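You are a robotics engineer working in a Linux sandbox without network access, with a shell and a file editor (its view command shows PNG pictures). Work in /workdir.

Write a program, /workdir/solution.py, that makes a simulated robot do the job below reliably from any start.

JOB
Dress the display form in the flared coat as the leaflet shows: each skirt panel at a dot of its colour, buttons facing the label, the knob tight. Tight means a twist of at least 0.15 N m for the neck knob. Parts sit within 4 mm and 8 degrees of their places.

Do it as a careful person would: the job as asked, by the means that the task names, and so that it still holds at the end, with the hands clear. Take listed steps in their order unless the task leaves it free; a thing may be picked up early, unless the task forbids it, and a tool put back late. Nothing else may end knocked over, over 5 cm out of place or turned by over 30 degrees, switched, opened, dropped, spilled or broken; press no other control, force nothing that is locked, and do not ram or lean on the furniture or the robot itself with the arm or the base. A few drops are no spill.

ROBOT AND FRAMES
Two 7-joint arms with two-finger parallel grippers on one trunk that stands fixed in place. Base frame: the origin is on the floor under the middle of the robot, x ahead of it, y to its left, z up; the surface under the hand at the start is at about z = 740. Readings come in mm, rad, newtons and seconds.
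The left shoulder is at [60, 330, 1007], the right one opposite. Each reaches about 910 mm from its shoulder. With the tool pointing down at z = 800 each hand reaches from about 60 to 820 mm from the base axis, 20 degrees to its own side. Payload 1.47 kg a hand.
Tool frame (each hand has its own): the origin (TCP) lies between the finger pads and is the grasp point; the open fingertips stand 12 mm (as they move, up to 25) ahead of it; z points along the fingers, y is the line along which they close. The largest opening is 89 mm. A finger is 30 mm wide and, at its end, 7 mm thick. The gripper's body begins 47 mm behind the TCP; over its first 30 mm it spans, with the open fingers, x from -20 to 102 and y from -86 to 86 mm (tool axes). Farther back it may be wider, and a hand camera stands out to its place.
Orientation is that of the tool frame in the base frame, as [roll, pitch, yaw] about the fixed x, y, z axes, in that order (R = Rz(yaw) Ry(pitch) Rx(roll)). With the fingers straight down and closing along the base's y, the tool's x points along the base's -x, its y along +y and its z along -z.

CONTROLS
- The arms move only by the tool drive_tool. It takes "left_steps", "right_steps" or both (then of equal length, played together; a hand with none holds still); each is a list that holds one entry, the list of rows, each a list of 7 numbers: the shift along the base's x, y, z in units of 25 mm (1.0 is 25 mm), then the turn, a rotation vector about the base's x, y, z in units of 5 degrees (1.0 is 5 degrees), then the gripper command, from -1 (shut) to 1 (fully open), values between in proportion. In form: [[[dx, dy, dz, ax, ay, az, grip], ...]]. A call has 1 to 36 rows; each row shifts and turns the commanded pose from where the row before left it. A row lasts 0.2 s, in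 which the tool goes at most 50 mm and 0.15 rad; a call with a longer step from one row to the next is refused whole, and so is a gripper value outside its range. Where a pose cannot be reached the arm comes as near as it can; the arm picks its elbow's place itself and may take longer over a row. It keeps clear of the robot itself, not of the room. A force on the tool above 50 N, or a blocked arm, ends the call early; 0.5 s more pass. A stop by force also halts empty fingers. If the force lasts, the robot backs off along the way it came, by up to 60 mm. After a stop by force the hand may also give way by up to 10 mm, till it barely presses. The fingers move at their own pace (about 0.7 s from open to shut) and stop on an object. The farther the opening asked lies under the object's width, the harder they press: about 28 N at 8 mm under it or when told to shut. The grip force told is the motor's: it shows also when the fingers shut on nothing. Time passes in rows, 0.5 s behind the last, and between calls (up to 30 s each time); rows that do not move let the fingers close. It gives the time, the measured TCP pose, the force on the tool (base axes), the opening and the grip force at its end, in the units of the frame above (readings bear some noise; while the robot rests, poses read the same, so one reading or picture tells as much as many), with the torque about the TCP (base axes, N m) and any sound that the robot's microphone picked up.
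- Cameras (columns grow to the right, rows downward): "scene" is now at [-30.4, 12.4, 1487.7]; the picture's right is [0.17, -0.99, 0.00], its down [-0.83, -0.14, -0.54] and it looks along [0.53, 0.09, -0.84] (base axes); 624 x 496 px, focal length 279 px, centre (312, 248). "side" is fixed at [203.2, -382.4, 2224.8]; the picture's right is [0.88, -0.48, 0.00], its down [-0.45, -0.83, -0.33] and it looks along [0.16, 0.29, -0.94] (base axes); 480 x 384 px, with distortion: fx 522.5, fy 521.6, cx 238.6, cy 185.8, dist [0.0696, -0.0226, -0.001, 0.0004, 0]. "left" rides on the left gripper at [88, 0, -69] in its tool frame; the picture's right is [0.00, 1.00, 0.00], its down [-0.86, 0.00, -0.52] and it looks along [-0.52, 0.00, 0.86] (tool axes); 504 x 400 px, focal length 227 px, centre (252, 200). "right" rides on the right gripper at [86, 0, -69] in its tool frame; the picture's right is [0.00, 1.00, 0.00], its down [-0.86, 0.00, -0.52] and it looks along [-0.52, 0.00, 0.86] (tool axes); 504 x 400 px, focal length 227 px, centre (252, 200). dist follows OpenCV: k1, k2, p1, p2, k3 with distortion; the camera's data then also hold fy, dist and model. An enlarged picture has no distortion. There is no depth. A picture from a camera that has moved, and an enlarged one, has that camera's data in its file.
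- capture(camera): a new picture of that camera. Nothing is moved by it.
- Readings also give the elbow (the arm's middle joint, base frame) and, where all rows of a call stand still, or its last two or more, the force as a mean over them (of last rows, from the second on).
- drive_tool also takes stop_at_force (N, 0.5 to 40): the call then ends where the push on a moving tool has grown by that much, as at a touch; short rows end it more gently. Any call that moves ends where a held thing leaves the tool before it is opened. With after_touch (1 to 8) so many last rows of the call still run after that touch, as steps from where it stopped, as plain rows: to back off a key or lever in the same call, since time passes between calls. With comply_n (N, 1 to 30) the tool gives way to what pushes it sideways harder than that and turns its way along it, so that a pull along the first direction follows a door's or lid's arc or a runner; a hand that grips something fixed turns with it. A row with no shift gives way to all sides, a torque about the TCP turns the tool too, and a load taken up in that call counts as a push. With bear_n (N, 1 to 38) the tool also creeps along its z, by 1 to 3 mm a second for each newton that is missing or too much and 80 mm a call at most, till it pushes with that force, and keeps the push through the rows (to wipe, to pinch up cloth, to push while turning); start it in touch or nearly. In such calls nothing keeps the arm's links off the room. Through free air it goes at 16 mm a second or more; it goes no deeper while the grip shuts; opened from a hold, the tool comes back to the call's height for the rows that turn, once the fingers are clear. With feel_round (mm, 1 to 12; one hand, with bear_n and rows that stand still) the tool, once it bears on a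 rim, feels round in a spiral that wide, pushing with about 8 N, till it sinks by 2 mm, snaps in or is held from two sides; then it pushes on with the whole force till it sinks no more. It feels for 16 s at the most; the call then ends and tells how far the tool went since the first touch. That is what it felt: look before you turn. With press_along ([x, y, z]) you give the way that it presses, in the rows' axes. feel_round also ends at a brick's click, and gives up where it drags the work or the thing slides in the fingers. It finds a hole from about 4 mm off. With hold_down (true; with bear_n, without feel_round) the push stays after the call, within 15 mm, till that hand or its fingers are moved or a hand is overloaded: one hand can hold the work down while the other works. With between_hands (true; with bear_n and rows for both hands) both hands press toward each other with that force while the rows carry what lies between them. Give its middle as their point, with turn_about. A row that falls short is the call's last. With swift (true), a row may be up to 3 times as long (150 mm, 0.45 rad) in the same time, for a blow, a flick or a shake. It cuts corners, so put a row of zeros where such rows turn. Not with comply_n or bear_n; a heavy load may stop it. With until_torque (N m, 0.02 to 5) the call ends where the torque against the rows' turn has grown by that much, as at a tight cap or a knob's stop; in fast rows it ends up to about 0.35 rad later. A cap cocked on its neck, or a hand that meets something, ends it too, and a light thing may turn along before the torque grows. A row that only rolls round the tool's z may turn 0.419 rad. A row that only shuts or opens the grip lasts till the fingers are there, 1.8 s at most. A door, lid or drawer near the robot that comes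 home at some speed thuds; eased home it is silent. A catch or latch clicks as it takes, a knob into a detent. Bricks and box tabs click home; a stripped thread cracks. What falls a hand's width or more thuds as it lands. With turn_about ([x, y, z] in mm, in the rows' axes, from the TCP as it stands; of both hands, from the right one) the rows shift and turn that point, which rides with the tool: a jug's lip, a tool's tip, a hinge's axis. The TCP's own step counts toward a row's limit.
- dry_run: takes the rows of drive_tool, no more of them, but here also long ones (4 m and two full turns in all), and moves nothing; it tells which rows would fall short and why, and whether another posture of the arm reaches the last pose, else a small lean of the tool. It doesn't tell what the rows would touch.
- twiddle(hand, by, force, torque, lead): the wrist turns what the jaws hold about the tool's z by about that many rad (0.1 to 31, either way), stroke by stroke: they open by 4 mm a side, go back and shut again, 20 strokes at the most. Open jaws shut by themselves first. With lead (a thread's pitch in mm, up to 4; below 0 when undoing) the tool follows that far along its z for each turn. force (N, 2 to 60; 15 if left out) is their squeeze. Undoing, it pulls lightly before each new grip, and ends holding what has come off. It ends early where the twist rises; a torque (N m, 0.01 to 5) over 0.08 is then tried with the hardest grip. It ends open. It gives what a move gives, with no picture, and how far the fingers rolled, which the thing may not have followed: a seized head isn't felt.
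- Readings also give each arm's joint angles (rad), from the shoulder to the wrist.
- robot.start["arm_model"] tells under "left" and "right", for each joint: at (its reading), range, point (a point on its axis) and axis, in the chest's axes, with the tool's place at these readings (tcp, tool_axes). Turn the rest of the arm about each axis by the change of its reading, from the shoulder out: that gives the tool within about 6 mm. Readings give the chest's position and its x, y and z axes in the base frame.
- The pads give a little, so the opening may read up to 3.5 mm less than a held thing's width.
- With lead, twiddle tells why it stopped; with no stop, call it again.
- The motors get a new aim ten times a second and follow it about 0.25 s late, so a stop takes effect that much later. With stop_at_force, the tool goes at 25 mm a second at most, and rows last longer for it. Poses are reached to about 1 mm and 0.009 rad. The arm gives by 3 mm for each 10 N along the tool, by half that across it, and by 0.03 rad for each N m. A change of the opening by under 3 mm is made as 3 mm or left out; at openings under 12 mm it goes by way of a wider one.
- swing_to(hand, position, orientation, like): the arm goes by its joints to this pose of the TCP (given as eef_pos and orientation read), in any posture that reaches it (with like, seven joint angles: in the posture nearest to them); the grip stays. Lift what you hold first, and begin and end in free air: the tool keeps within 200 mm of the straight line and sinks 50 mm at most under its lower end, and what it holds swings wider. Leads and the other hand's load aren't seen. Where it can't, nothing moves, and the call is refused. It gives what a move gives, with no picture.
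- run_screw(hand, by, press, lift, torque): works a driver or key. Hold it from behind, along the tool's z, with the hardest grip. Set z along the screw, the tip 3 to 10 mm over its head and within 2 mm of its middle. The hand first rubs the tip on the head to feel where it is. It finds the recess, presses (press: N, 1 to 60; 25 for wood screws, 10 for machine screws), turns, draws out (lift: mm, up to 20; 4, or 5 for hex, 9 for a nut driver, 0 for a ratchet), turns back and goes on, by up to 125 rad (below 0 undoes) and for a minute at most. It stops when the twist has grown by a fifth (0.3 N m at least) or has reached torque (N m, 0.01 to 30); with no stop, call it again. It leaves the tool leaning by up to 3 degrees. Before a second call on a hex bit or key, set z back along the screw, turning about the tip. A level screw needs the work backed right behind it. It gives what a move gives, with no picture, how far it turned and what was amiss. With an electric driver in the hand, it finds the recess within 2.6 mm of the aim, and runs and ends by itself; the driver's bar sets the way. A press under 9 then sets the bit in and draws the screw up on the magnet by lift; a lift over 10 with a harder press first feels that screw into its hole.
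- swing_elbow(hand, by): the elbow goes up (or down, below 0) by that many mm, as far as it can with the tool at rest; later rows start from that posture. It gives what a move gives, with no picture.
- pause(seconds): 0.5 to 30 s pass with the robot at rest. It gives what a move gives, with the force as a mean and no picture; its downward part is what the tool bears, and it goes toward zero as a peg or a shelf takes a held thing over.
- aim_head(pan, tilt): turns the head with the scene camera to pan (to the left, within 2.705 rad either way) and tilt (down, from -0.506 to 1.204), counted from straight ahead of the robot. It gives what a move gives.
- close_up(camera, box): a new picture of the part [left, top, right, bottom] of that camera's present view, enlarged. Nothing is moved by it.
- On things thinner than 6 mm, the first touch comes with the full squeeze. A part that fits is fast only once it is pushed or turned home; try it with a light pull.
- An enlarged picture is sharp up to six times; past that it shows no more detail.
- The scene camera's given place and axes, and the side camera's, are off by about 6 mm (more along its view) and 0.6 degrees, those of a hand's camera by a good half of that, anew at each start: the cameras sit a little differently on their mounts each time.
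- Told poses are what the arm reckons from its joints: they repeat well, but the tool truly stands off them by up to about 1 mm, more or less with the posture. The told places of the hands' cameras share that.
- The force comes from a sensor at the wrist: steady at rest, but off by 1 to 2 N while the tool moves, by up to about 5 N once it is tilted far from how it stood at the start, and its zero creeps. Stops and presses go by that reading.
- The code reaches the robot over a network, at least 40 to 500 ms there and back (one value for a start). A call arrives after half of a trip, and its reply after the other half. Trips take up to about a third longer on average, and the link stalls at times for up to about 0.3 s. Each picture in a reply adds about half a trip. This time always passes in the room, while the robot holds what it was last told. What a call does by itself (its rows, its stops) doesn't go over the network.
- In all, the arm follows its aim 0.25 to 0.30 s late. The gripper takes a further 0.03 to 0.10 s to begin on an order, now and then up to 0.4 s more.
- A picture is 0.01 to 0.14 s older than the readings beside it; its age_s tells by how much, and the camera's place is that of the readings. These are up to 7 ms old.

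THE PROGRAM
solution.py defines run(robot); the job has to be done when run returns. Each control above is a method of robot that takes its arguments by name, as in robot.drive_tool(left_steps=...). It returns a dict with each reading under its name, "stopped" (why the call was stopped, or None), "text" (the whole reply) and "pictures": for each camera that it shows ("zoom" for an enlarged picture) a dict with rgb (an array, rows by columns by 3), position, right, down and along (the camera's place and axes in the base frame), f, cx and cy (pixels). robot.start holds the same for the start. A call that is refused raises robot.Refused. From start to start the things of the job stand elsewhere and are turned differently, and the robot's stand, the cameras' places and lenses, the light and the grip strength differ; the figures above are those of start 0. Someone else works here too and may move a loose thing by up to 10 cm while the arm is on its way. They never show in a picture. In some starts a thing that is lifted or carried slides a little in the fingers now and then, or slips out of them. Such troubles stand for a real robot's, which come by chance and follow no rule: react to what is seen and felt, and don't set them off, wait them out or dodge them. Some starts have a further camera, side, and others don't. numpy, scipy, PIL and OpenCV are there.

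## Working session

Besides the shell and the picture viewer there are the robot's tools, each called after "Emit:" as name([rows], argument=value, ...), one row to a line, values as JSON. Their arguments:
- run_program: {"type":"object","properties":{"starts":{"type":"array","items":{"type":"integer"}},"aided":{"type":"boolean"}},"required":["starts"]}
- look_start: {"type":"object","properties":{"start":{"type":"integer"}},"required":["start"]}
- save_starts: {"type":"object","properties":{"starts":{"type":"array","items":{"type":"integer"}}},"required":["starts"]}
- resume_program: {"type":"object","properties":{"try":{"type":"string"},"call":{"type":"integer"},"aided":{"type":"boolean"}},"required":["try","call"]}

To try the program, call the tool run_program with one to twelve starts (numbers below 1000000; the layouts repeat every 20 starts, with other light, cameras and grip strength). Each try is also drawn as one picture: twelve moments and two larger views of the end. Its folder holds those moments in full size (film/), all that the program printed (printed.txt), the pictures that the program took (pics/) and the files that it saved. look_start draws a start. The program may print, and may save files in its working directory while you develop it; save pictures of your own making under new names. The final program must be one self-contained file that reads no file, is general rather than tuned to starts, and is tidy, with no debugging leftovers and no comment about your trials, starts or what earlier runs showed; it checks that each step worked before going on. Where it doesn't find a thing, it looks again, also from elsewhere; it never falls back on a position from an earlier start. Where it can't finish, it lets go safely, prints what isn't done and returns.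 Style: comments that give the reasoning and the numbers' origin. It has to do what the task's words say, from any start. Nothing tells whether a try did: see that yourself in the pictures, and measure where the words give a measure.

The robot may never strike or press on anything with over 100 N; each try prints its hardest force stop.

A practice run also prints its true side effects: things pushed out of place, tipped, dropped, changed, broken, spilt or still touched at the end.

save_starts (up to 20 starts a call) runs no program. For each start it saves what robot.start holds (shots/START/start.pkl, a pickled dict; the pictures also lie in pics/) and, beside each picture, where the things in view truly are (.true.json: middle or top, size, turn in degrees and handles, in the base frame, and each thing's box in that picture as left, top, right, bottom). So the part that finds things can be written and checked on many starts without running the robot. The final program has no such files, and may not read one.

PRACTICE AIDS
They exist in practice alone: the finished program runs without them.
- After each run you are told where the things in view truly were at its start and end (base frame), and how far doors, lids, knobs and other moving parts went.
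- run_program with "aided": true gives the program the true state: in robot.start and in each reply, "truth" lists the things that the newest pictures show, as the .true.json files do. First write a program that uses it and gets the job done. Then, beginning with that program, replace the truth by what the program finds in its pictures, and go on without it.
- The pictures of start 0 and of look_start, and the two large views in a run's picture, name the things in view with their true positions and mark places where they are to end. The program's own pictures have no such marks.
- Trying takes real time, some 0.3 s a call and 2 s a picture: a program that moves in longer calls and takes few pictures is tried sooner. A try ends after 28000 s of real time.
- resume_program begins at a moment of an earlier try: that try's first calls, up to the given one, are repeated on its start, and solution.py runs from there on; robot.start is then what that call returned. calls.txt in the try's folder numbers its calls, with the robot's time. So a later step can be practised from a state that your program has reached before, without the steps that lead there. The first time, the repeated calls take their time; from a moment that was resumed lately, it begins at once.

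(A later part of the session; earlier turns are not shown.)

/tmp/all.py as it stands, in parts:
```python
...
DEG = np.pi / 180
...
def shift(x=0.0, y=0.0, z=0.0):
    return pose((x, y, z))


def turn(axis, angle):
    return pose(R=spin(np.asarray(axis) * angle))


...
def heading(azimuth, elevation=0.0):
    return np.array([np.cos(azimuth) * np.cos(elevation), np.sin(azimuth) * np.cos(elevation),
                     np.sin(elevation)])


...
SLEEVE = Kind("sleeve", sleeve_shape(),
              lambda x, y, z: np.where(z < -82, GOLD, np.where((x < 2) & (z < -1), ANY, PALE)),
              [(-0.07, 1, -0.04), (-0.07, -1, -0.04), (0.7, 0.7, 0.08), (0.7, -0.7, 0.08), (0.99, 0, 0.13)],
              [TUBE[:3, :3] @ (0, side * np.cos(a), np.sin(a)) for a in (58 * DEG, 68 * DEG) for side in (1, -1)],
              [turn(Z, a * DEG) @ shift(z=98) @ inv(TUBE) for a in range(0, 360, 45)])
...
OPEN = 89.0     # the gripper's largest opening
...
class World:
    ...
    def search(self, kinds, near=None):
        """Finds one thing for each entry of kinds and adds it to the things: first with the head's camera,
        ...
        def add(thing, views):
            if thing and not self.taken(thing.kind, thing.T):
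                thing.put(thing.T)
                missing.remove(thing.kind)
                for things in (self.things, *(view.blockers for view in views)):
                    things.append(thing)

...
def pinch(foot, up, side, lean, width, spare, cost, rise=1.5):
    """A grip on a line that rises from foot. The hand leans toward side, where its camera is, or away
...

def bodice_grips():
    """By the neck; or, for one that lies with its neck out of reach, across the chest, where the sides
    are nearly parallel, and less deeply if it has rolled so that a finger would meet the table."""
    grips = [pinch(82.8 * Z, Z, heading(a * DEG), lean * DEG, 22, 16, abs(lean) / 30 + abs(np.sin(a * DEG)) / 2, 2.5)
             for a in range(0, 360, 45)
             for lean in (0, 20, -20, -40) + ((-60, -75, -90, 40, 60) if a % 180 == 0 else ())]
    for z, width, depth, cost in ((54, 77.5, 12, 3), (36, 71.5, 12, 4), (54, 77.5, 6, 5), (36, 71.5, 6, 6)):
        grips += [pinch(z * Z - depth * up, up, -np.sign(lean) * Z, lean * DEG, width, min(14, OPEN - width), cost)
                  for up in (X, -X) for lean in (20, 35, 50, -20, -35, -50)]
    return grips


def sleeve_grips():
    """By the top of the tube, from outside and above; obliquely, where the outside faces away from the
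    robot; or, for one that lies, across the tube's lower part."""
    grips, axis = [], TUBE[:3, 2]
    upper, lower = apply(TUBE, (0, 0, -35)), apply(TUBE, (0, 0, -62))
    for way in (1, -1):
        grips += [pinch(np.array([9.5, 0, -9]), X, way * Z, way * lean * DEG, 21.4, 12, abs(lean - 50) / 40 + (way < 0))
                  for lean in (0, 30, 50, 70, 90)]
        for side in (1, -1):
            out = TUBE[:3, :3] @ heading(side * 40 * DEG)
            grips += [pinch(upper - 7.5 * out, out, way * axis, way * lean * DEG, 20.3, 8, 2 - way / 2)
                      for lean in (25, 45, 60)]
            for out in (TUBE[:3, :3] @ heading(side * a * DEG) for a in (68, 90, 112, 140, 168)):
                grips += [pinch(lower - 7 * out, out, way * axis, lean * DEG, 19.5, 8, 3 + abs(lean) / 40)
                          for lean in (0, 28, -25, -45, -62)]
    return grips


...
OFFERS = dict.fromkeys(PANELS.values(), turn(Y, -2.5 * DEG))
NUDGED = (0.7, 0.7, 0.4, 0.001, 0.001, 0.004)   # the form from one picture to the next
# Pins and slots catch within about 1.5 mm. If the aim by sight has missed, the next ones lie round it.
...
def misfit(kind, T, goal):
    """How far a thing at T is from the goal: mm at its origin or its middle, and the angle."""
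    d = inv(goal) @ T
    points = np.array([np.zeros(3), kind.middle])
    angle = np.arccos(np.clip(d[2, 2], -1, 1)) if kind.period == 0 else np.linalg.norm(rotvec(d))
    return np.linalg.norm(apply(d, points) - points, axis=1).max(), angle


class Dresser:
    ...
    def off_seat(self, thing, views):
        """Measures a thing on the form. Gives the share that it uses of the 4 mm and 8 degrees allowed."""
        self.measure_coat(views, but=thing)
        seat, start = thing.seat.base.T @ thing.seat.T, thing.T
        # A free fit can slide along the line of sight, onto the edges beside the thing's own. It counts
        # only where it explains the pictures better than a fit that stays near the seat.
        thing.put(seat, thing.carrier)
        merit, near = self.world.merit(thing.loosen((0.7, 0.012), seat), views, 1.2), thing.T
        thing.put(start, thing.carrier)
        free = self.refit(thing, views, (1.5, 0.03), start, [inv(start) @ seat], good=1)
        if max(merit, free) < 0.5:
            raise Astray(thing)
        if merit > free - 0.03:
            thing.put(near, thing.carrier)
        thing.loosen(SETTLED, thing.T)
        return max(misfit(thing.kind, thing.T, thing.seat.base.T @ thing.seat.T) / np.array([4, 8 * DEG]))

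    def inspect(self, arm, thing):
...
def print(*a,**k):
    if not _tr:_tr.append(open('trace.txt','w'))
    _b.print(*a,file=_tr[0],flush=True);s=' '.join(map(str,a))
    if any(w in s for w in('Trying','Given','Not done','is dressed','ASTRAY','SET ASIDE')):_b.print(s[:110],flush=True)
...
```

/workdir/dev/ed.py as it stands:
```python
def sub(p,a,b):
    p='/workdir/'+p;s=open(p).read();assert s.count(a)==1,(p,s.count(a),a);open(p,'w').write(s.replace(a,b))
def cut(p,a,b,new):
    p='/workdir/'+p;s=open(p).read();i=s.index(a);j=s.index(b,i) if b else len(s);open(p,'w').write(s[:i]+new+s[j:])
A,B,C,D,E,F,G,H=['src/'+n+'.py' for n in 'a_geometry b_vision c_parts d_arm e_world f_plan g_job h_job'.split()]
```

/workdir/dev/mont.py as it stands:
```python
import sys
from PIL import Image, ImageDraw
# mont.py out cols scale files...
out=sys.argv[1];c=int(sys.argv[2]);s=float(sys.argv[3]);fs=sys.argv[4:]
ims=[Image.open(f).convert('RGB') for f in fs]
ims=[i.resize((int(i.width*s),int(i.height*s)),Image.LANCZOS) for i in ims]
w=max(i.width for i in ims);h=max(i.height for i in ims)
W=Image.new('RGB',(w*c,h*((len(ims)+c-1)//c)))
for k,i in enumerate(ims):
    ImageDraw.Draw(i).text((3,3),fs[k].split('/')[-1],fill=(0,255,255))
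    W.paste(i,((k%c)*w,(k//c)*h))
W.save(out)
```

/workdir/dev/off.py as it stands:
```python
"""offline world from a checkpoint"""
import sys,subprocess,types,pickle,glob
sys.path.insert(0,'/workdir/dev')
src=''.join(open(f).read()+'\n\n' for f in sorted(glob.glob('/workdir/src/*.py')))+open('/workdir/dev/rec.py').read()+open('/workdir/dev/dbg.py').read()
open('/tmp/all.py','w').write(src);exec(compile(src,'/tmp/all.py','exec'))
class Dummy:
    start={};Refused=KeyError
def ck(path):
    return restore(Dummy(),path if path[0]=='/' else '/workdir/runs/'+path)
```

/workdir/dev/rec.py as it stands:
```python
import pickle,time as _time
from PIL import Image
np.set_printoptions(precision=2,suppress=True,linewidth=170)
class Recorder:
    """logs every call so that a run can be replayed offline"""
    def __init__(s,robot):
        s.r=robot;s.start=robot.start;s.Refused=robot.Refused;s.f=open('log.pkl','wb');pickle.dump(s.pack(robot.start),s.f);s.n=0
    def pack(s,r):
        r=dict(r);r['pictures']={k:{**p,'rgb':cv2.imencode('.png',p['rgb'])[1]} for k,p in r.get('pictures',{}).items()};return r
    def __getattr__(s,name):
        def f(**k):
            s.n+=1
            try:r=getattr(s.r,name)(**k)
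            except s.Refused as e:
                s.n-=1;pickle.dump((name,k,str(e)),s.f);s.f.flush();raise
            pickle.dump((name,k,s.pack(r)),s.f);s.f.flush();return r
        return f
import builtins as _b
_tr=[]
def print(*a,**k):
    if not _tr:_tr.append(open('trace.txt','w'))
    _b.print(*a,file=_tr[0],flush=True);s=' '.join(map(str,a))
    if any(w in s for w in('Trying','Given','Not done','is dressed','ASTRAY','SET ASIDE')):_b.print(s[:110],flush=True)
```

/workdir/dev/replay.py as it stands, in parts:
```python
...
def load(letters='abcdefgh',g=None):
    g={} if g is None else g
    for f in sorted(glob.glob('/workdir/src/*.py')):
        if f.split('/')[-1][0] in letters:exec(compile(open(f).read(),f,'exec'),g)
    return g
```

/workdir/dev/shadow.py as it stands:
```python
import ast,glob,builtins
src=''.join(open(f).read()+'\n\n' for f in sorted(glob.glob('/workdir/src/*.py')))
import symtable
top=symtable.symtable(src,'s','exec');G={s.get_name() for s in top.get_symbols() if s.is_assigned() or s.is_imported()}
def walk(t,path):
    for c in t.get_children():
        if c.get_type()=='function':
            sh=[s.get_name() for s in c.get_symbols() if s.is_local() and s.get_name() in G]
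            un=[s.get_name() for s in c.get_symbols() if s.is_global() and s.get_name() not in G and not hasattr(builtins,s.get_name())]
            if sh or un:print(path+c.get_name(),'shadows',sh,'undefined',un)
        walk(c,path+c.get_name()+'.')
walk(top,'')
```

View /tmp/m1.png

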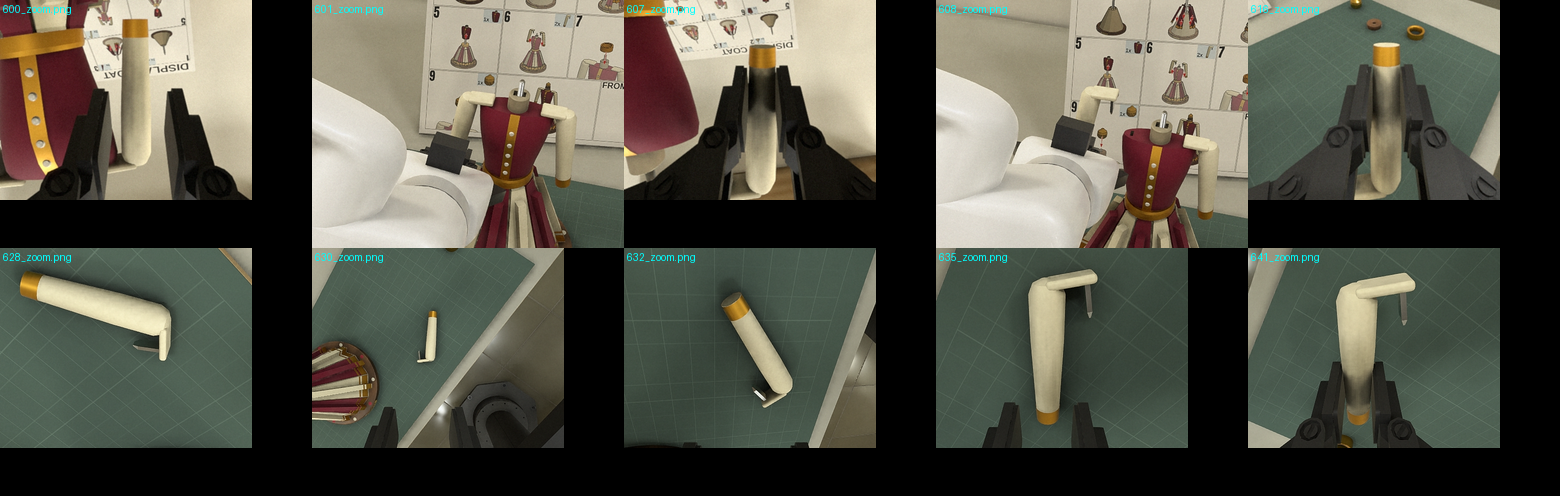

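```bash
cd /workdir/runs && python3 - <<'EOF'
import glob,re,numpy as np,collections
D=collections.defaultdict(list)
for f in glob.glob('03[06]*/trace.txt')+glob.glob('028*/trace.txt'):
    for l in open(f):
        m=re.search(r'(INSPECT|review) ([a-z ]+?) (True|False|[\d.]+) \[([^\]]+)\]',l)
        if m:D[m[1],m[2]].append(np.array(m[4].split(),float))
np.set_printoptions(precision=2,suppress=True,linewidth=150)
for k,v in sorted(D.items()):
    v=np.array(v);print(k,len(v),'median',np.median(v,0),'p90|.|',np.percentile(abs(v),90,axis=0),'max',abs(v).max(0))
EOF
grep -h -B3 "INSPECT sleeve" 036*/trace.txt | grep -E "sight|INSPECT" | cut -c1-110; p(){ n=$1; shift; for k in "$@"; do echo 037_start$n/pics/${k}_zoom.png; done; }; python3 ../dev/mont.py /tmp/m1.png 3 0.8 $(p 166 582 585 589 583 586 590)
```

```text
('INSPECT', 'belt') 18 median [ 0.  -0.1  0.3 -0.1  0.  -0.1] p90|.| [0.8  0.6  0.53 0.23 0.2  0.5 ] max [1.3 0.9 0.8 1.  1.9 0.7]
('INSPECT', 'bodice') 18 median [ 0.15  0.   -0.3   0.   -0.1   0.1 ] p90|.| [0.6  0.33 0.63 0.1  0.2  0.33] max [1.  0.4 1.  0.1 0.3 0.5]
('INSPECT', 'collar') 18 median [ 0.1   0.05  0.4   0.1   0.2  -0.1 ] p90|.| [0.5  0.5  0.5  0.3  0.33 0.2 ] max [1.  0.7 0.6 0.3 0.5 0.2]
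('INSPECT', 'cream panel') 90 median [0.45 0.   0.1  0.   0.1  0.  ] p90|.| [0.8  0.4  0.41 0.2  0.4  0.31] max [1.2 0.8 1.4 0.4 0.5 0.4]
('INSPECT', 'knob') 69 median [-0.3  0.  -0.2  0.   0.   0. ] p90|.| [0.72 0.6  1.7  0.4  0.4  0.1 ] max [1.2 0.9 2.7 0.6 0.5 1.4]
('INSPECT', 'neck disc') 18 median [ 0.2   0.1   0.25  0.   -0.3   0.  ] p90|.| [0.76 0.5  0.5  0.49 0.6  0.1 ] max [0.9 0.6 0.9 0.7 1.1 0.1]
('INSPECT', 'red panel') 90 median [-0.1  0.  -0.5  0.   0.1  0. ] p90|.| [0.41 0.4  0.7  0.2  0.3  0.2 ] max [1.1 0.8 1.  0.4 0.5 0.3]
('INSPECT', 'sleeve') 36 median [ 0.1   0.    0.55 -0.05  1.75  0.05] p90|.| [0.5 0.4 1.3 0.5 2.1 0.4] max [0.7 0.7 1.8 0.8 2.3 0.5]
('review', 'belt') 18 median [-0.15 -0.15  0.   -0.1   0.    0.  ] p90|.| [0.73 0.7  0.6  0.56 0.3  0.1 ] max [1.8 0.8 0.8 0.7 0.8 0.2]
('review', 'bodice') 18 median [ 0.25 -0.2  -0.6  -0.05 -0.1  -0.1 ] p90|.| [0.6  0.43 0.8  0.1  0.13 0.73] max [1.3 0.5 1.  0.2 0.2 0.8]
('review', 'collar') 17 median [-0.1  0.2  0.1  0.3 -0.1  0. ] p90|.| [0.54 0.6  0.54 0.7  0.34 0.1 ] max [0.6 0.8 0.8 0.8 0.4 0.2]
('review', 'cream panel') 90 median [ 0.45  0.    0.1   0.    0.2  -0.1 ] p90|.| [0.9 0.6 0.7 0.4 0.4 0.5] max [2.2 1.4 1.1 0.7 0.6 0.7]
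('review', 'knob') 17 median [ 0.   0.  -0.2  0.   0.1  0. ] p90|.| [0.3  0.24 0.68 0.3  0.34 0.1 ] max [0.8 0.4 0.9 0.3 0.4 0.1]
('review', 'neck disc') 17 median [ 0.   0.  -0.1 -0.2 -0.1  0. ] p90|.| [0.44 0.54 0.84 0.6  0.64 0.1 ] max [0.5 0.7 1.2 0.9 0.8 0.1]
('review', 'red panel') 180 median [ 0.4   0.05 -0.3   0.    0.2   0.  ] p90|.| [0.8 0.7 0.8 0.3 0.5 0.4] max [2.  1.3 1.4 0.8 0.7 1.7]
('review', 'sleeve') 70 median [0.4 0.  0.8 0.  1.9 0. ] p90|.| [0.92 0.4  1.32 0.5  2.   0.3 ] max [1.9 0.7 2.3 0.7 2.2 0.7]
[518 957s]   sight [ 0.2 -0.4  0.6  0.2 -0.1  0.2] F [2.  0.  0.8] w 20.8
[522 961s] INSPECT sleeve True [ 0.3 -0.2  0.6 -0.   2.   0.1] form [660.3 160.8 765.6] 179.5
[544 994s]   sight [-0.1 -0.1  0.3 -0.1 -0.4 -0.1] F [0.8 0.5 0. ] w 20.8
[548 1000s] INSPECT sleeve True [ 0.3  0.   0.5 -0.4  1.8  0.2] form [660.3 160.7 765.6] 179.5
[519 974s]   sight [ 0.   0.1  0.4 -0.3 -0.1 -0. ] F [0.2 0.8 0.3] w 20.8
[523 978s] INSPECT sleeve True [ 0.2 -0.1  0.2 -0.2  1.8  0.4] form [510.5  59.8 765.3] 180.0
[545 1015s]   sight [-0.2  0.5  0.9 -0.3  0.  -0.2] F [0.4 0.6 0.3] w 20.8
[549 1020s] INSPECT sleeve True [-0.2  0.3  0.8 -0.6  1.2  0.4] form [509.5  59.3 765.5] -179.8
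[493 940s]   sight [-0.2 -0.1  0.6 -0.  -0.1  0.2] F [-0.1  0.3  0.6] w 20.8
[497 944s] INSPECT sleeve True [ 0.5  0.1  1.8  0.1  2.  -0. ] form [459.3  60.1 765.1] 179.6
[521 985s]   sight [-0.1 -0.3  0.8  0.1  0.1  1. ] F [0.  0.9 2. ] w 20.8
[525 990s] INSPECT sleeve True [ 0.3 -0.   0.9 -0.1  1.8  0.5] form [459.9  60.1 764.8] 179.6
[527 1015s]   sight [-0.   0.2  0.3  0.2  0.2 -1.3] F [ 0.6 -0.2  0.6] w 20.8
[531 1021s] INSPECT sleeve True [-0.4  0.2  0.3  0.1  2.  -0.2] form [610.1  59.  765.7] -179.6
[558 1064s]   sight [-0.4  0.3  0.5 -0.1 -0.   0.3] F [ 0.4 -0.2  1.7] w 20.8
[562 1069s] INSPECT sleeve True [ 0.1  0.3  0.6 -0.1  0.   0.2] form [610.9  58.4 765.6] -179.8
[591 1360s]   sight [-0.4 -0.   0.2  0.1 -0.2  0.1] F [ 1.1 -0.3  1.2] w 20.8
[595 1366s] INSPECT sleeve True [-0.1  0.3  0.  -0.2  0.3  0. ] form [559.6  63.4 765.6] -179.7
[616 1405s]   sight [ 0.1  0.3  0.4 -0.1  0.1  0. ] F [ 0.1 -0.3  3.2] w 20.8
[620 1411s] INSPECT sleeve True [ 0.7  0.2  1.3  0.2  2.2 -0.1] form [558.8  63.3 765.5] -179.7
[514 954s]   sight [ 0.3 -0.1  0.9 -0.   0.1 -0.1] F [1.8 0.3 0.3] w 20.9
[517 957s] INSPECT sleeve True [ 0.7 -0.3  1.5  0.8  2.3 -0. ] form [615.7  22.9 765.6] 179.7
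[540 993s]   sight [-0.3 -0.3  0.6 -0.1  0.2  0.2] F [0.3 1.4 0. ] w 20.9
[544 997s] INSPECT sleeve True [ 0.1 -0.3  0.3  0.2  0.4  0. ] form [615.9  24.3 765.2] 179.8
```

View /tmp/m1.png

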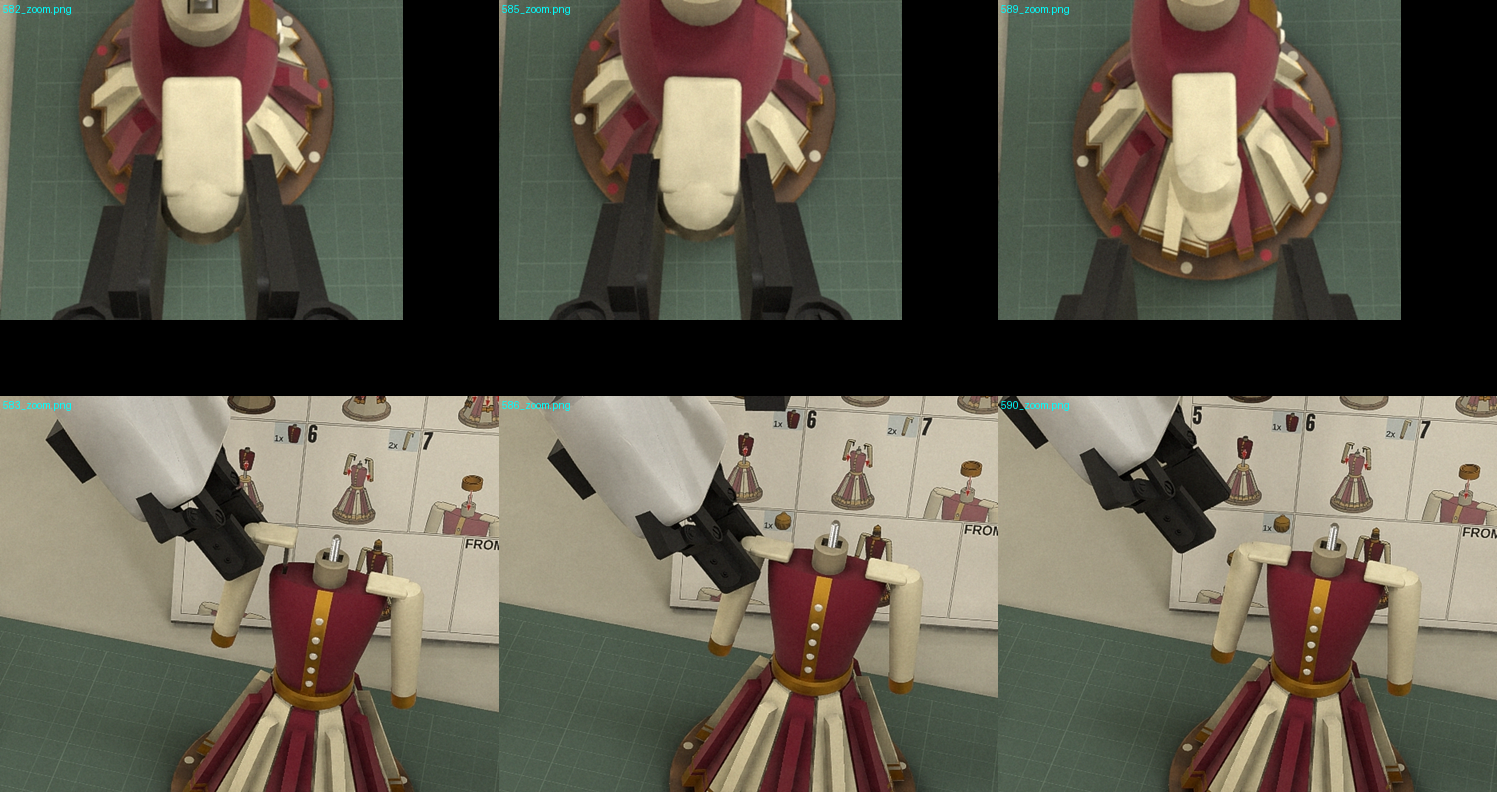

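```bash
cd /workdir && cat > /tmp/e4.py <<'EOF'
exec(open('/workdir/dev/ed.py').read())
sub(G,'''NUDGED = (''','''# A sleeve's tab has play in its slot, so once it is let go it hangs a little nearer to the body.
SAGS = {SLEEVE: shift(z=0.4) @ turn(Y, 1.9 * DEG)}
NUDGED = (''')
sub(G,'''        seat, start = thing.seat.base.T @ thing.seat.T, thing.T
''','''        home = thing.seat.T @ SAGS.get(thing.kind, np.eye(4))
        seat, start = thing.seat.base.T @ home, thing.T
''')
sub(G,'''        return max(misfit(thing.kind, thing.T, thing.seat.base.T @ thing.seat.T) / np.array([4, 8 * DEG]))
''','''        return max(misfit(thing.kind, thing.T, thing.seat.base.T @ home) / np.array([4, 8 * DEG]))
''')
cut(F,'def bodice_grips():','def sleeve_grips','''def bodice_grips():
    """By the neck, which is round, so that for one that lies the hand may come from any side; or, where
    the neck is out of reach, across the chest, where the sides are nearly parallel, and less deeply if
    it has rolled so that a finger would meet the table."""
    def by_neck(a, lean, extra=0.0):
        cost = abs(lean) / 30 + abs(np.sin(a * DEG)) / 2 + extra
        return pinch(82.8 * Z, Z, heading(a * DEG), lean * DEG, 22, 16, cost, 2.5)

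    grips = [by_neck(a, lean) for a in range(0, 360, 45)
             for lean in (0, 20, -20, -40) + ((-60, -75, -90, 40, 60) if a % 180 == 0 else ())]
    for z, width, depth, cost in ((54, 77.5, 12, 3), (36, 71.5, 12, 4), (54, 77.5, 6, 5), (36, 71.5, 6, 6),
                                  (22, 66, 7, 7)):
        grips += [pinch(z * Z - depth * up, up, -np.sign(lean) * Z, lean * DEG, width, min(14, OPEN - width), cost)
                  for up in (X, -X) for lean in (20, 35, 50, -20, -35, -50)]
    return grips + [by_neck(a + side, lean, 1) for a in (0, 180) for side in (-50, -25, 25, 50) for lean in (-68, 68)]


''')
EOF
python3 /tmp/e4.py; cat > /tmp/t_c2.py <<'EOF'
exec(open('/workdir/dev/off.py').read());print=_b.print
seen=set()
for r in sorted(glob.glob('/workdir/runs/0[23]*'),reverse=True):
    n=int(r.split('start')[1].split('_')[0])%20
    cks=sorted(glob.glob(r+'/ck*.pkl'))
    if n in seen or not cks:continue
    S=pickle.load(open(cks[0],'rb'));seen.add(n);mat=S['w']['mat'];F=mat[:3,3]+[20,0,0]
    P=S['clutter'][-1]['hoops'][0][0]-F;C=S['clutter'][0]['hoops'][0][0]-F
    print(n,P[[0,3],:2].round().tolist(),round(np.arctan2(*(P[1]-P[0])[1::-1])/DEG),'cloth min x,y',C.min(0)[:2].round(), 'nearest to (230,380)',round(np.linalg.norm(C[:,:2]-[230,380],axis=1).min()))
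EOF
python3 /tmp/t_c2.py | sort -n
```

```text
0 [[302.0, -291.0], [190.0, 122.0]] 15 cloth min x,y [224. 408.] nearest to (230,380) 52
1 [[197.0, -241.0], [235.0, 185.0]] -5 cloth min x,y [232. 412.] nearest to (230,380) 53
2 [[252.0, -280.0], [236.0, 148.0]] 2 cloth min x,y [220. 412.] nearest to (230,380) 48
3 [[276.0, -309.0], [223.0, 116.0]] 7 cloth min x,y [224. 412.] nearest to (230,380) 48
4 [[218.0, -191.0], [263.0, 234.0]] -6 cloth min x,y [220. 412.] nearest to (230,380) 57
5 [[310.0, -203.0], [208.0, 212.0]] 14 cloth min x,y [220. 412.] nearest to (230,380) 48
6 [[270.0, -262.0], [207.0, 161.0]] 9 cloth min x,y [224. 412.] nearest to (230,380) 49
7 [[243.0, -247.0], [249.0, 181.0]] -1 cloth min x,y [220. 408.] nearest to (230,380) 45
8 [[310.0, -219.0], [202.0, 207.0]] 73 cloth min x,y [196. 380.] nearest to (230,380) 29
9 [[183.0, -183.0], [243.0, 240.0]] -8 cloth min x,y [224. 412.] nearest to (230,380) 48
10 [[212.0, -119.0], [267.0, 305.0]] -7 cloth min x,y [220. 412.] nearest to (230,380) 48
11 [[192.0, -138.0], [213.0, 289.0]] -3 cloth min x,y [220. 412.] nearest to (230,380) 57
12 [[205.0, -207.0], [303.0, 209.0]] -13 cloth min x,y [220. 412.] nearest to (230,380) 48
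13 [[181.0, -102.0], [252.0, 321.0]] -9 cloth min x,y [220. 412.] nearest to (230,380) 48
14 [[254.0, -201.0], [253.0, 227.0]] 0 cloth min x,y [232. 412.] nearest to (230,380) 52
15 [[184.0, -130.0], [296.0, 283.0]] -15 cloth min x,y [220. 416.] nearest to (230,380) 48
16 [[284.0, -339.0], [183.0, 77.0]] 14 cloth min x,y [224. 436.] nearest to (230,380) 72
17 [[264.0, -326.0], [219.0, 100.0]] 6 cloth min x,y [220. 412.] nearest to (230,380) 50
```

```bash
cd /workdir && ls && cmp final_v1.py solution.py && echo same; cat dev/mk.sh; wc -l src/*; python3 dev/shadow.py | grep -v "undefined \[\]"; awk 'length>120{print FILENAME": "FNR}' src/*
```

```text
__pycache__
dev
final_v1.py
pics
runs
shots
solution.py
src
src_bak_c11
start0
same
#!/bin/bash
# mk.sh letters tail-file...
cd /workdir; L=$1; shift
: > solution.py
for f in src/*.py; do b=$(basename $f); if [[ $L == *${b:0:1}* ]]; then cat $f >> solution.py; printf '\n\n' >> solution.py; fi; done
cat "$@" >> solution.py
   107 src/a_geometry.py
   413 src/b_vision.py
   161 src/c_parts.py
   417 src/d_arm.py
   551 src/e_world.py
   173 src/f_plan.py
   390 src/g_job.py
   332 src/h_job.py
  2544 total
```

```bash
cd /workdir && for f in src/*.py; do cat $f; printf '\n\n'; done > /tmp/cur.py; diff final_v1.py /tmp/cur.py; cat dev/simbod.py; cat dev/simall.py | head -60
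```

```text
1708,1711c1708,1715
<     """By the neck; or, for one that lies with its neck out of reach, across the chest, where the sides
<     are nearly parallel, and less deeply if it has rolled so that a finger would meet the table."""
<     grips = [pinch(82.8 * Z, Z, heading(a * DEG), lean * DEG, 22, 16, abs(lean) / 30 + abs(np.sin(a * DEG)) / 2, 2.5)
<              for a in range(0, 360, 45)
---
>     """By the neck, which is round, so that for one that lies the hand may come from any side; or, where
>     the neck is out of reach, across the chest, where the sides are nearly parallel, and less deeply if
>     it has rolled so that a finger would meet the table."""
>     def by_neck(a, lean, extra=0.0):
>         cost = abs(lean) / 30 + abs(np.sin(a * DEG)) / 2 + extra
>         return pinch(82.8 * Z, Z, heading(a * DEG), lean * DEG, 22, 16, cost, 2.5)
> 
>     grips = [by_neck(a, lean) for a in range(0, 360, 45)
1713c1717,1718
<     for z, width, depth, cost in ((54, 77.5, 12, 3), (36, 71.5, 12, 4), (54, 77.5, 6, 5), (36, 71.5, 6, 6)):
---
>     for z, width, depth, cost in ((54, 77.5, 12, 3), (36, 71.5, 12, 4), (54, 77.5, 6, 5), (36, 71.5, 6, 6),
>                                   (22, 66, 7, 7)):
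1716c1721
<     return grips
---
>     return grips + [by_neck(a + side, lean, 1) for a in (0, 180) for side in (-50, -25, 25, 50) for lean in (-68, 68)]
1843a1849,1850
> # A sleeve's tab has play in its slot, so once it is let go it hangs a little nearer to the body.
> SAGS = {SLEEVE: shift(z=0.4) @ turn(Y, 1.9 * DEG)}
2140c2147,2148
<         seat, start = thing.seat.base.T @ thing.seat.T, thing.T
---
>         home = thing.seat.T @ SAGS.get(thing.kind, np.eye(4))
>         seat, start = thing.seat.base.T @ home, thing.T
2152c2160
<         return max(misfit(thing.kind, thing.T, thing.seat.base.T @ thing.seat.T) / np.array([4, 8 * DEG]))
---
>         return max(misfit(thing.kind, thing.T, thing.seat.base.T @ home) / np.array([4, 8 * DEG]))
2550a2559,2560
> 
> 
"""ideal-robot run of the bodice step, for toppled bodices"""
exec(open("/workdir/dev/simrand.py").read().rsplit("if __name__",1)[0])
def bjob(seed):
    d,F,info=rjob(seed);w=d.world;rng=np.random.default_rng(seed+999)
    w.things.remove(w.of(BODICE)[0])
    w.clutter[0]=Shape().loft(ring(125,740,at=(F[0]+340,F[1]+522),n=12),ring(94,815,at=(F[0]+340,F[1]+522),n=12))
    while True:
        if seed%2:p=np.array([rng.uniform(222,238),rng.uniform(290,420)]);az=rng.uniform(-40,40)
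        else:p=np.array([rng.uniform(-170,160),rng.uniform(508,535)]);az=rng.uniform(45,135)
        roll=rng.uniform(-25,25)+180*rng.integers(2)
        R=axes(heading(az*DEG,2.3*DEG),Z)@spin(Z*roll*DEG)
        T=w.set_down(BODICE,pose(np.r_[F+p,770],R)@pose(-BODICE.middle))
        hull=np.column_stack([apply(T,BODICE.hull),np.zeros(len(BODICE.hull))])
        if clearance(hull,[t.distance for t in w.things+w.clutter])>0:break
    w.things.append(Thing(BODICE,T))
    d.home=d.working_place();w.form.put(d.home)
    for K in (*PANELS.values(),BELT):
        for t,s in zip(w.of(K),d.seats(K)):t.put(s.base.T@s.T,w.form);t.seat=s;t.sits=True
    return d,F,f'{p.round().astype(int).tolist()} az{az:.0f} roll{roll:.0f} reach{np.linalg.norm(F+p-[60,330]):.0f}'
if __name__=='__main__':
  for n in (range(*map(int,sys.argv[1].split(':'))) if ':' in sys.argv[1] else map(int,sys.argv[1:])):
    d,F,info=bjob(n);log=[];ideal(d,log);t0=time.time()
    try:d.fill(BODICE)
    except Failed as e:log.append('FAILED '+str(e))
    print(n,F,info,round(time.time()-t0),*log,flush=True)
"""ideal-robot run of the whole plan on the 20 layouts"""
exec(open('/workdir/dev/off.py').read());print=_b.print
import json,time
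class Fake:
    n=0;Refused=KeyError
    def __init__(s,n):s.start=pickle.load(open(f'/workdir/shots/{n}/start.pkl','rb'))
def truth(n):
    T={}
    for f in glob.glob(f'/workdir/shots/{n}/pics/*.true.json'):
        for t in json.load(open(f))['things']:T[(t['name'],*t['centre'])]=t
    return list(T.values())
def setq(a,q):
    T=a.tool_at(q);now=a.rig.now;now[a.name+'_joint angles']=q;now[a.name+'_eef_pos']=T[:3,3];now[a.name+'_orientation']=Rotation.from_matrix(T[:3,:3]).as_euler('xyz');a.aim=T
World.set_down=lambda s,k,T:shift(z=s.sunk(k,T))@T
def job(n):
    d=Job(Fake(n));w=d.world;tr=truth(n)
    P=np.array([t['centre'] for t in tr if 'panel' in t['name']]);F=np.array([round((P[:,0].min()+152-10)/50)*50+10,(P[:,1].min()+P[:,1].max())/2])
    w.mat=shift(F[0]-20,F[1],749);w.mat_half=np.array([178.5,438.5])
    w.form=Thing(FORM,shift(*F,765)@turn(Z,np.pi));w.things=[w.form];w.faces={RED:range(0,10,2),PALE:range(1,10,2)}
    for c,s in((RED,1),(PALE,-1)):
        for k in range(5):
            K=PANELS[c];R=K.rests[0];dd=-apply(R,(0,0,0))[:2];yaw=s*np.pi/2-np.arctan2(dd[1],dd[0])
            w.things.append(Thing(K,shift(F[0]-152+66*k,F[1]+s*213,749)@turn(Z,yaw)@R))
    rack=Thing(RACK,shift(F[0]+60,F[1]+365,749));rack.shape=RACK.bulk;w.things+=[rack]+[Thing(SLEEVE,rack.T@h) for h in HOOKS]
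    for t in tr:
        K={'waist belt':BELT,'coat bodice':BODICE,'stand collar':COLLAR,'neck disc':DISC}.get(t['name'])
        if K:
            c=t['centre'];T=shift(c[0],c[1],749)@turn(Z,(t['yaw']+(90 if K is BODICE else 0))*DEG)@K.rests[1 if t['tilt']>60 else 0]
            if t['tilt']<60:
                m=apply(T,K.middle);o=unit([w.beyond_mat(m+e)-w.beyond_mat(m) for e in np.eye(3)]);T=pose(m)@turn(np.cross(Z,o),t['tilt']*DEG)@pose(-m)@T
            w.things.append(Thing(K,w.set_down(K,T)))
    w.things.append(Thing(KNOB,w.set_down(KNOB,shift(F[0]+130,F[1]-315,749))))
    w.clutter=[Shape().loft(ring(95,740,at=(F[0]+325,F[1]+510),n=12),ring(70,815,at=(F[0]+325,F[1]+510),n=12)),
        Shape().loft(rectangle(-8,260,-214,214,0),rectangle(150,260,-214,214,260),T=shift(F[0]+225,F[1]+20,740)@turn(Z,-6*DEG))]
    for a in w.arms:setq(a,Arm.REST)
    return d,F
def ideal(d,log):
    w=d.world
    def swing(a,q,what):
        if a.route(q,w.obstacles()) is None:log.append('NOROUTE-'+what)
        setq(a,q)
    def clasp(st):
        t=st.stop.thing;a=st.arm;setq(a.other,Arm.REST);d.rig.now[a.name+'_width']=st.grip.opening;swing(a,st.q_back,'take')
        d.rig.now[a.name+'_width']=st.grip.width;setq(a,st.q_out);d.grip=st.grip;t.seat=None;t.put(a.tool@inv(st.grip.T),a);d.note_load(a,t)
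        if t is not w.form:log.append(f'{t.kind.name[:2]}{a.name[0].upper()}{[i for i,h in enumerate(GRIPS[t.kind]) if h.T is st.grip.T][0]}'+('' if d.offers else '*'))
        return True
    def leave(st,t,T,c=None):
        a=st.arm;t.put(T,c);a.load=np.zeros((0,4));setq(a,st.q_back);d.rig.now[a.name+'_width']=st.grip.opening
    def haul(st):
        T=shift(z=-6)@st.stop.way[-1];log.append(f'turn{wrap(yaw_of(T)-yaw_of(st.stop.T))/DEG:.0f}');a=st.arm;w.form.put(T);a.load=np.zeros((0,4))
        setq(a,a.follow(st.q_out,[st.stop.way[-1]@st.grip.T@st.back],[],Arm.REST));w.park(a)
    def insert(st,t):
        t.put(st.stop.tag.base.T@st.stop.tag.T,st.arm)
        if st.cost>2:log[-1]+=f'({st.cost:.0f})'
        return True
    def lay(st,t):swing(st.arm,st.q_out,'lay');leave(st,t,st.stop.T)
    def screw(st,t):leave(st,t,t.T,w.form);t.sits=True
    def again(t):raise Failed('no plan '+t.kind.name)
    d.clasp=clasp;d.lift=lambda st:0;d.haul=haul;d.insert=insert;d.lay_down=lay;d.screw=screw;d.find_again=again
    d.release=lambda st,t,c=None:leave(st,t,t.T,c);d.inspect=lambda a,t:True;d.check_hold=lambda *a:0;d.views=lambda *a:0;d.review=lambda k:0
```

```bash
mkdir -p /tmp/sr && cd /tmp/sr && nproc && (timeout 550 python3 /workdir/dev/simbod.py 0 32 > a.txt 2>&1 & timeout 550 python3 /workdir/dev/simbod.py 7 15 19 > b.txt 2>&1 & timeout 550 python3 /workdir/dev/simall.py 3 6 9 > c.txt 2>&1 & timeout 550 python3 /workdir/dev/simall.py 13 15 > d.txt 2>&1 & wait); tail -n 20 a.txt b.txt c.txt d.txt
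```

```text
2
==> a.txt <==
0 [660. 110.] [87, 513] az109 roll13 reach747 1 boL103
32 [660. -40.] [59, 534] az105 roll189 reach679 35 boL104* boL19

==> b.txt <==
7 [660. 110.] [227, 368] az-16 roll167 reach841 158 boL100* boR4* boL10
Looking again: the bodice has gone astray.
15 [660. 110.] [229, 366] az32 roll25 reach842 0 FAILED no plan bodice
Looking again: the bodice has gone astray.
19 [560.  60.] [232, 349] az30 roll196 reach736 0 FAILED no plan bodice

==> c.txt <==
3 [610.  60.] 116 reL0 reL0 reL9 turn144 reL0 reL0 turn-144 crR0 crR0 crR0 crL0 turn-72 crR0 turn72 beR0 boL5* boR1 slL4 slL2 coR2 neR2 knR0* knL0
6 [610.  60.] 78 reL0 reL0 reL9 turn144 reL0 reL0 turn-144 crR0 crR0 crR0 crL0 turn-72 crR0 turn72 beR0 boL28* boR1 slL4 slL2 coR2 neR2 knR0* knL0
9 [610.  60.] 198 reL0 reL0 reL9 turn144 reL0 reL0 turn-144 crR0 crR0 crR0 crL0 turn-72 crR0 turn72 beR0 boL51* boR3* boR1 slL4 slL2 coR2 neR2 knR0* knL0

==> d.txt <==
13 [460. -40.] 110 reL0 reR0 reL0 reL0 reL2 crL0 crR0 crR0 crR1 turn-72 crR0 turn72 beR0 boL5* boR0 slL4 slL2 coR6 neR0 knR0
15 [560.  60.] 71 reL0 reL0 reL1 turn144 reL0 reL0 turn-144 crL0 crR0 crL0 crR0 turn-72 crR0 turn72 beR0 boL113* boL0 slL4 slL2 coR0 neR0 knR0
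```

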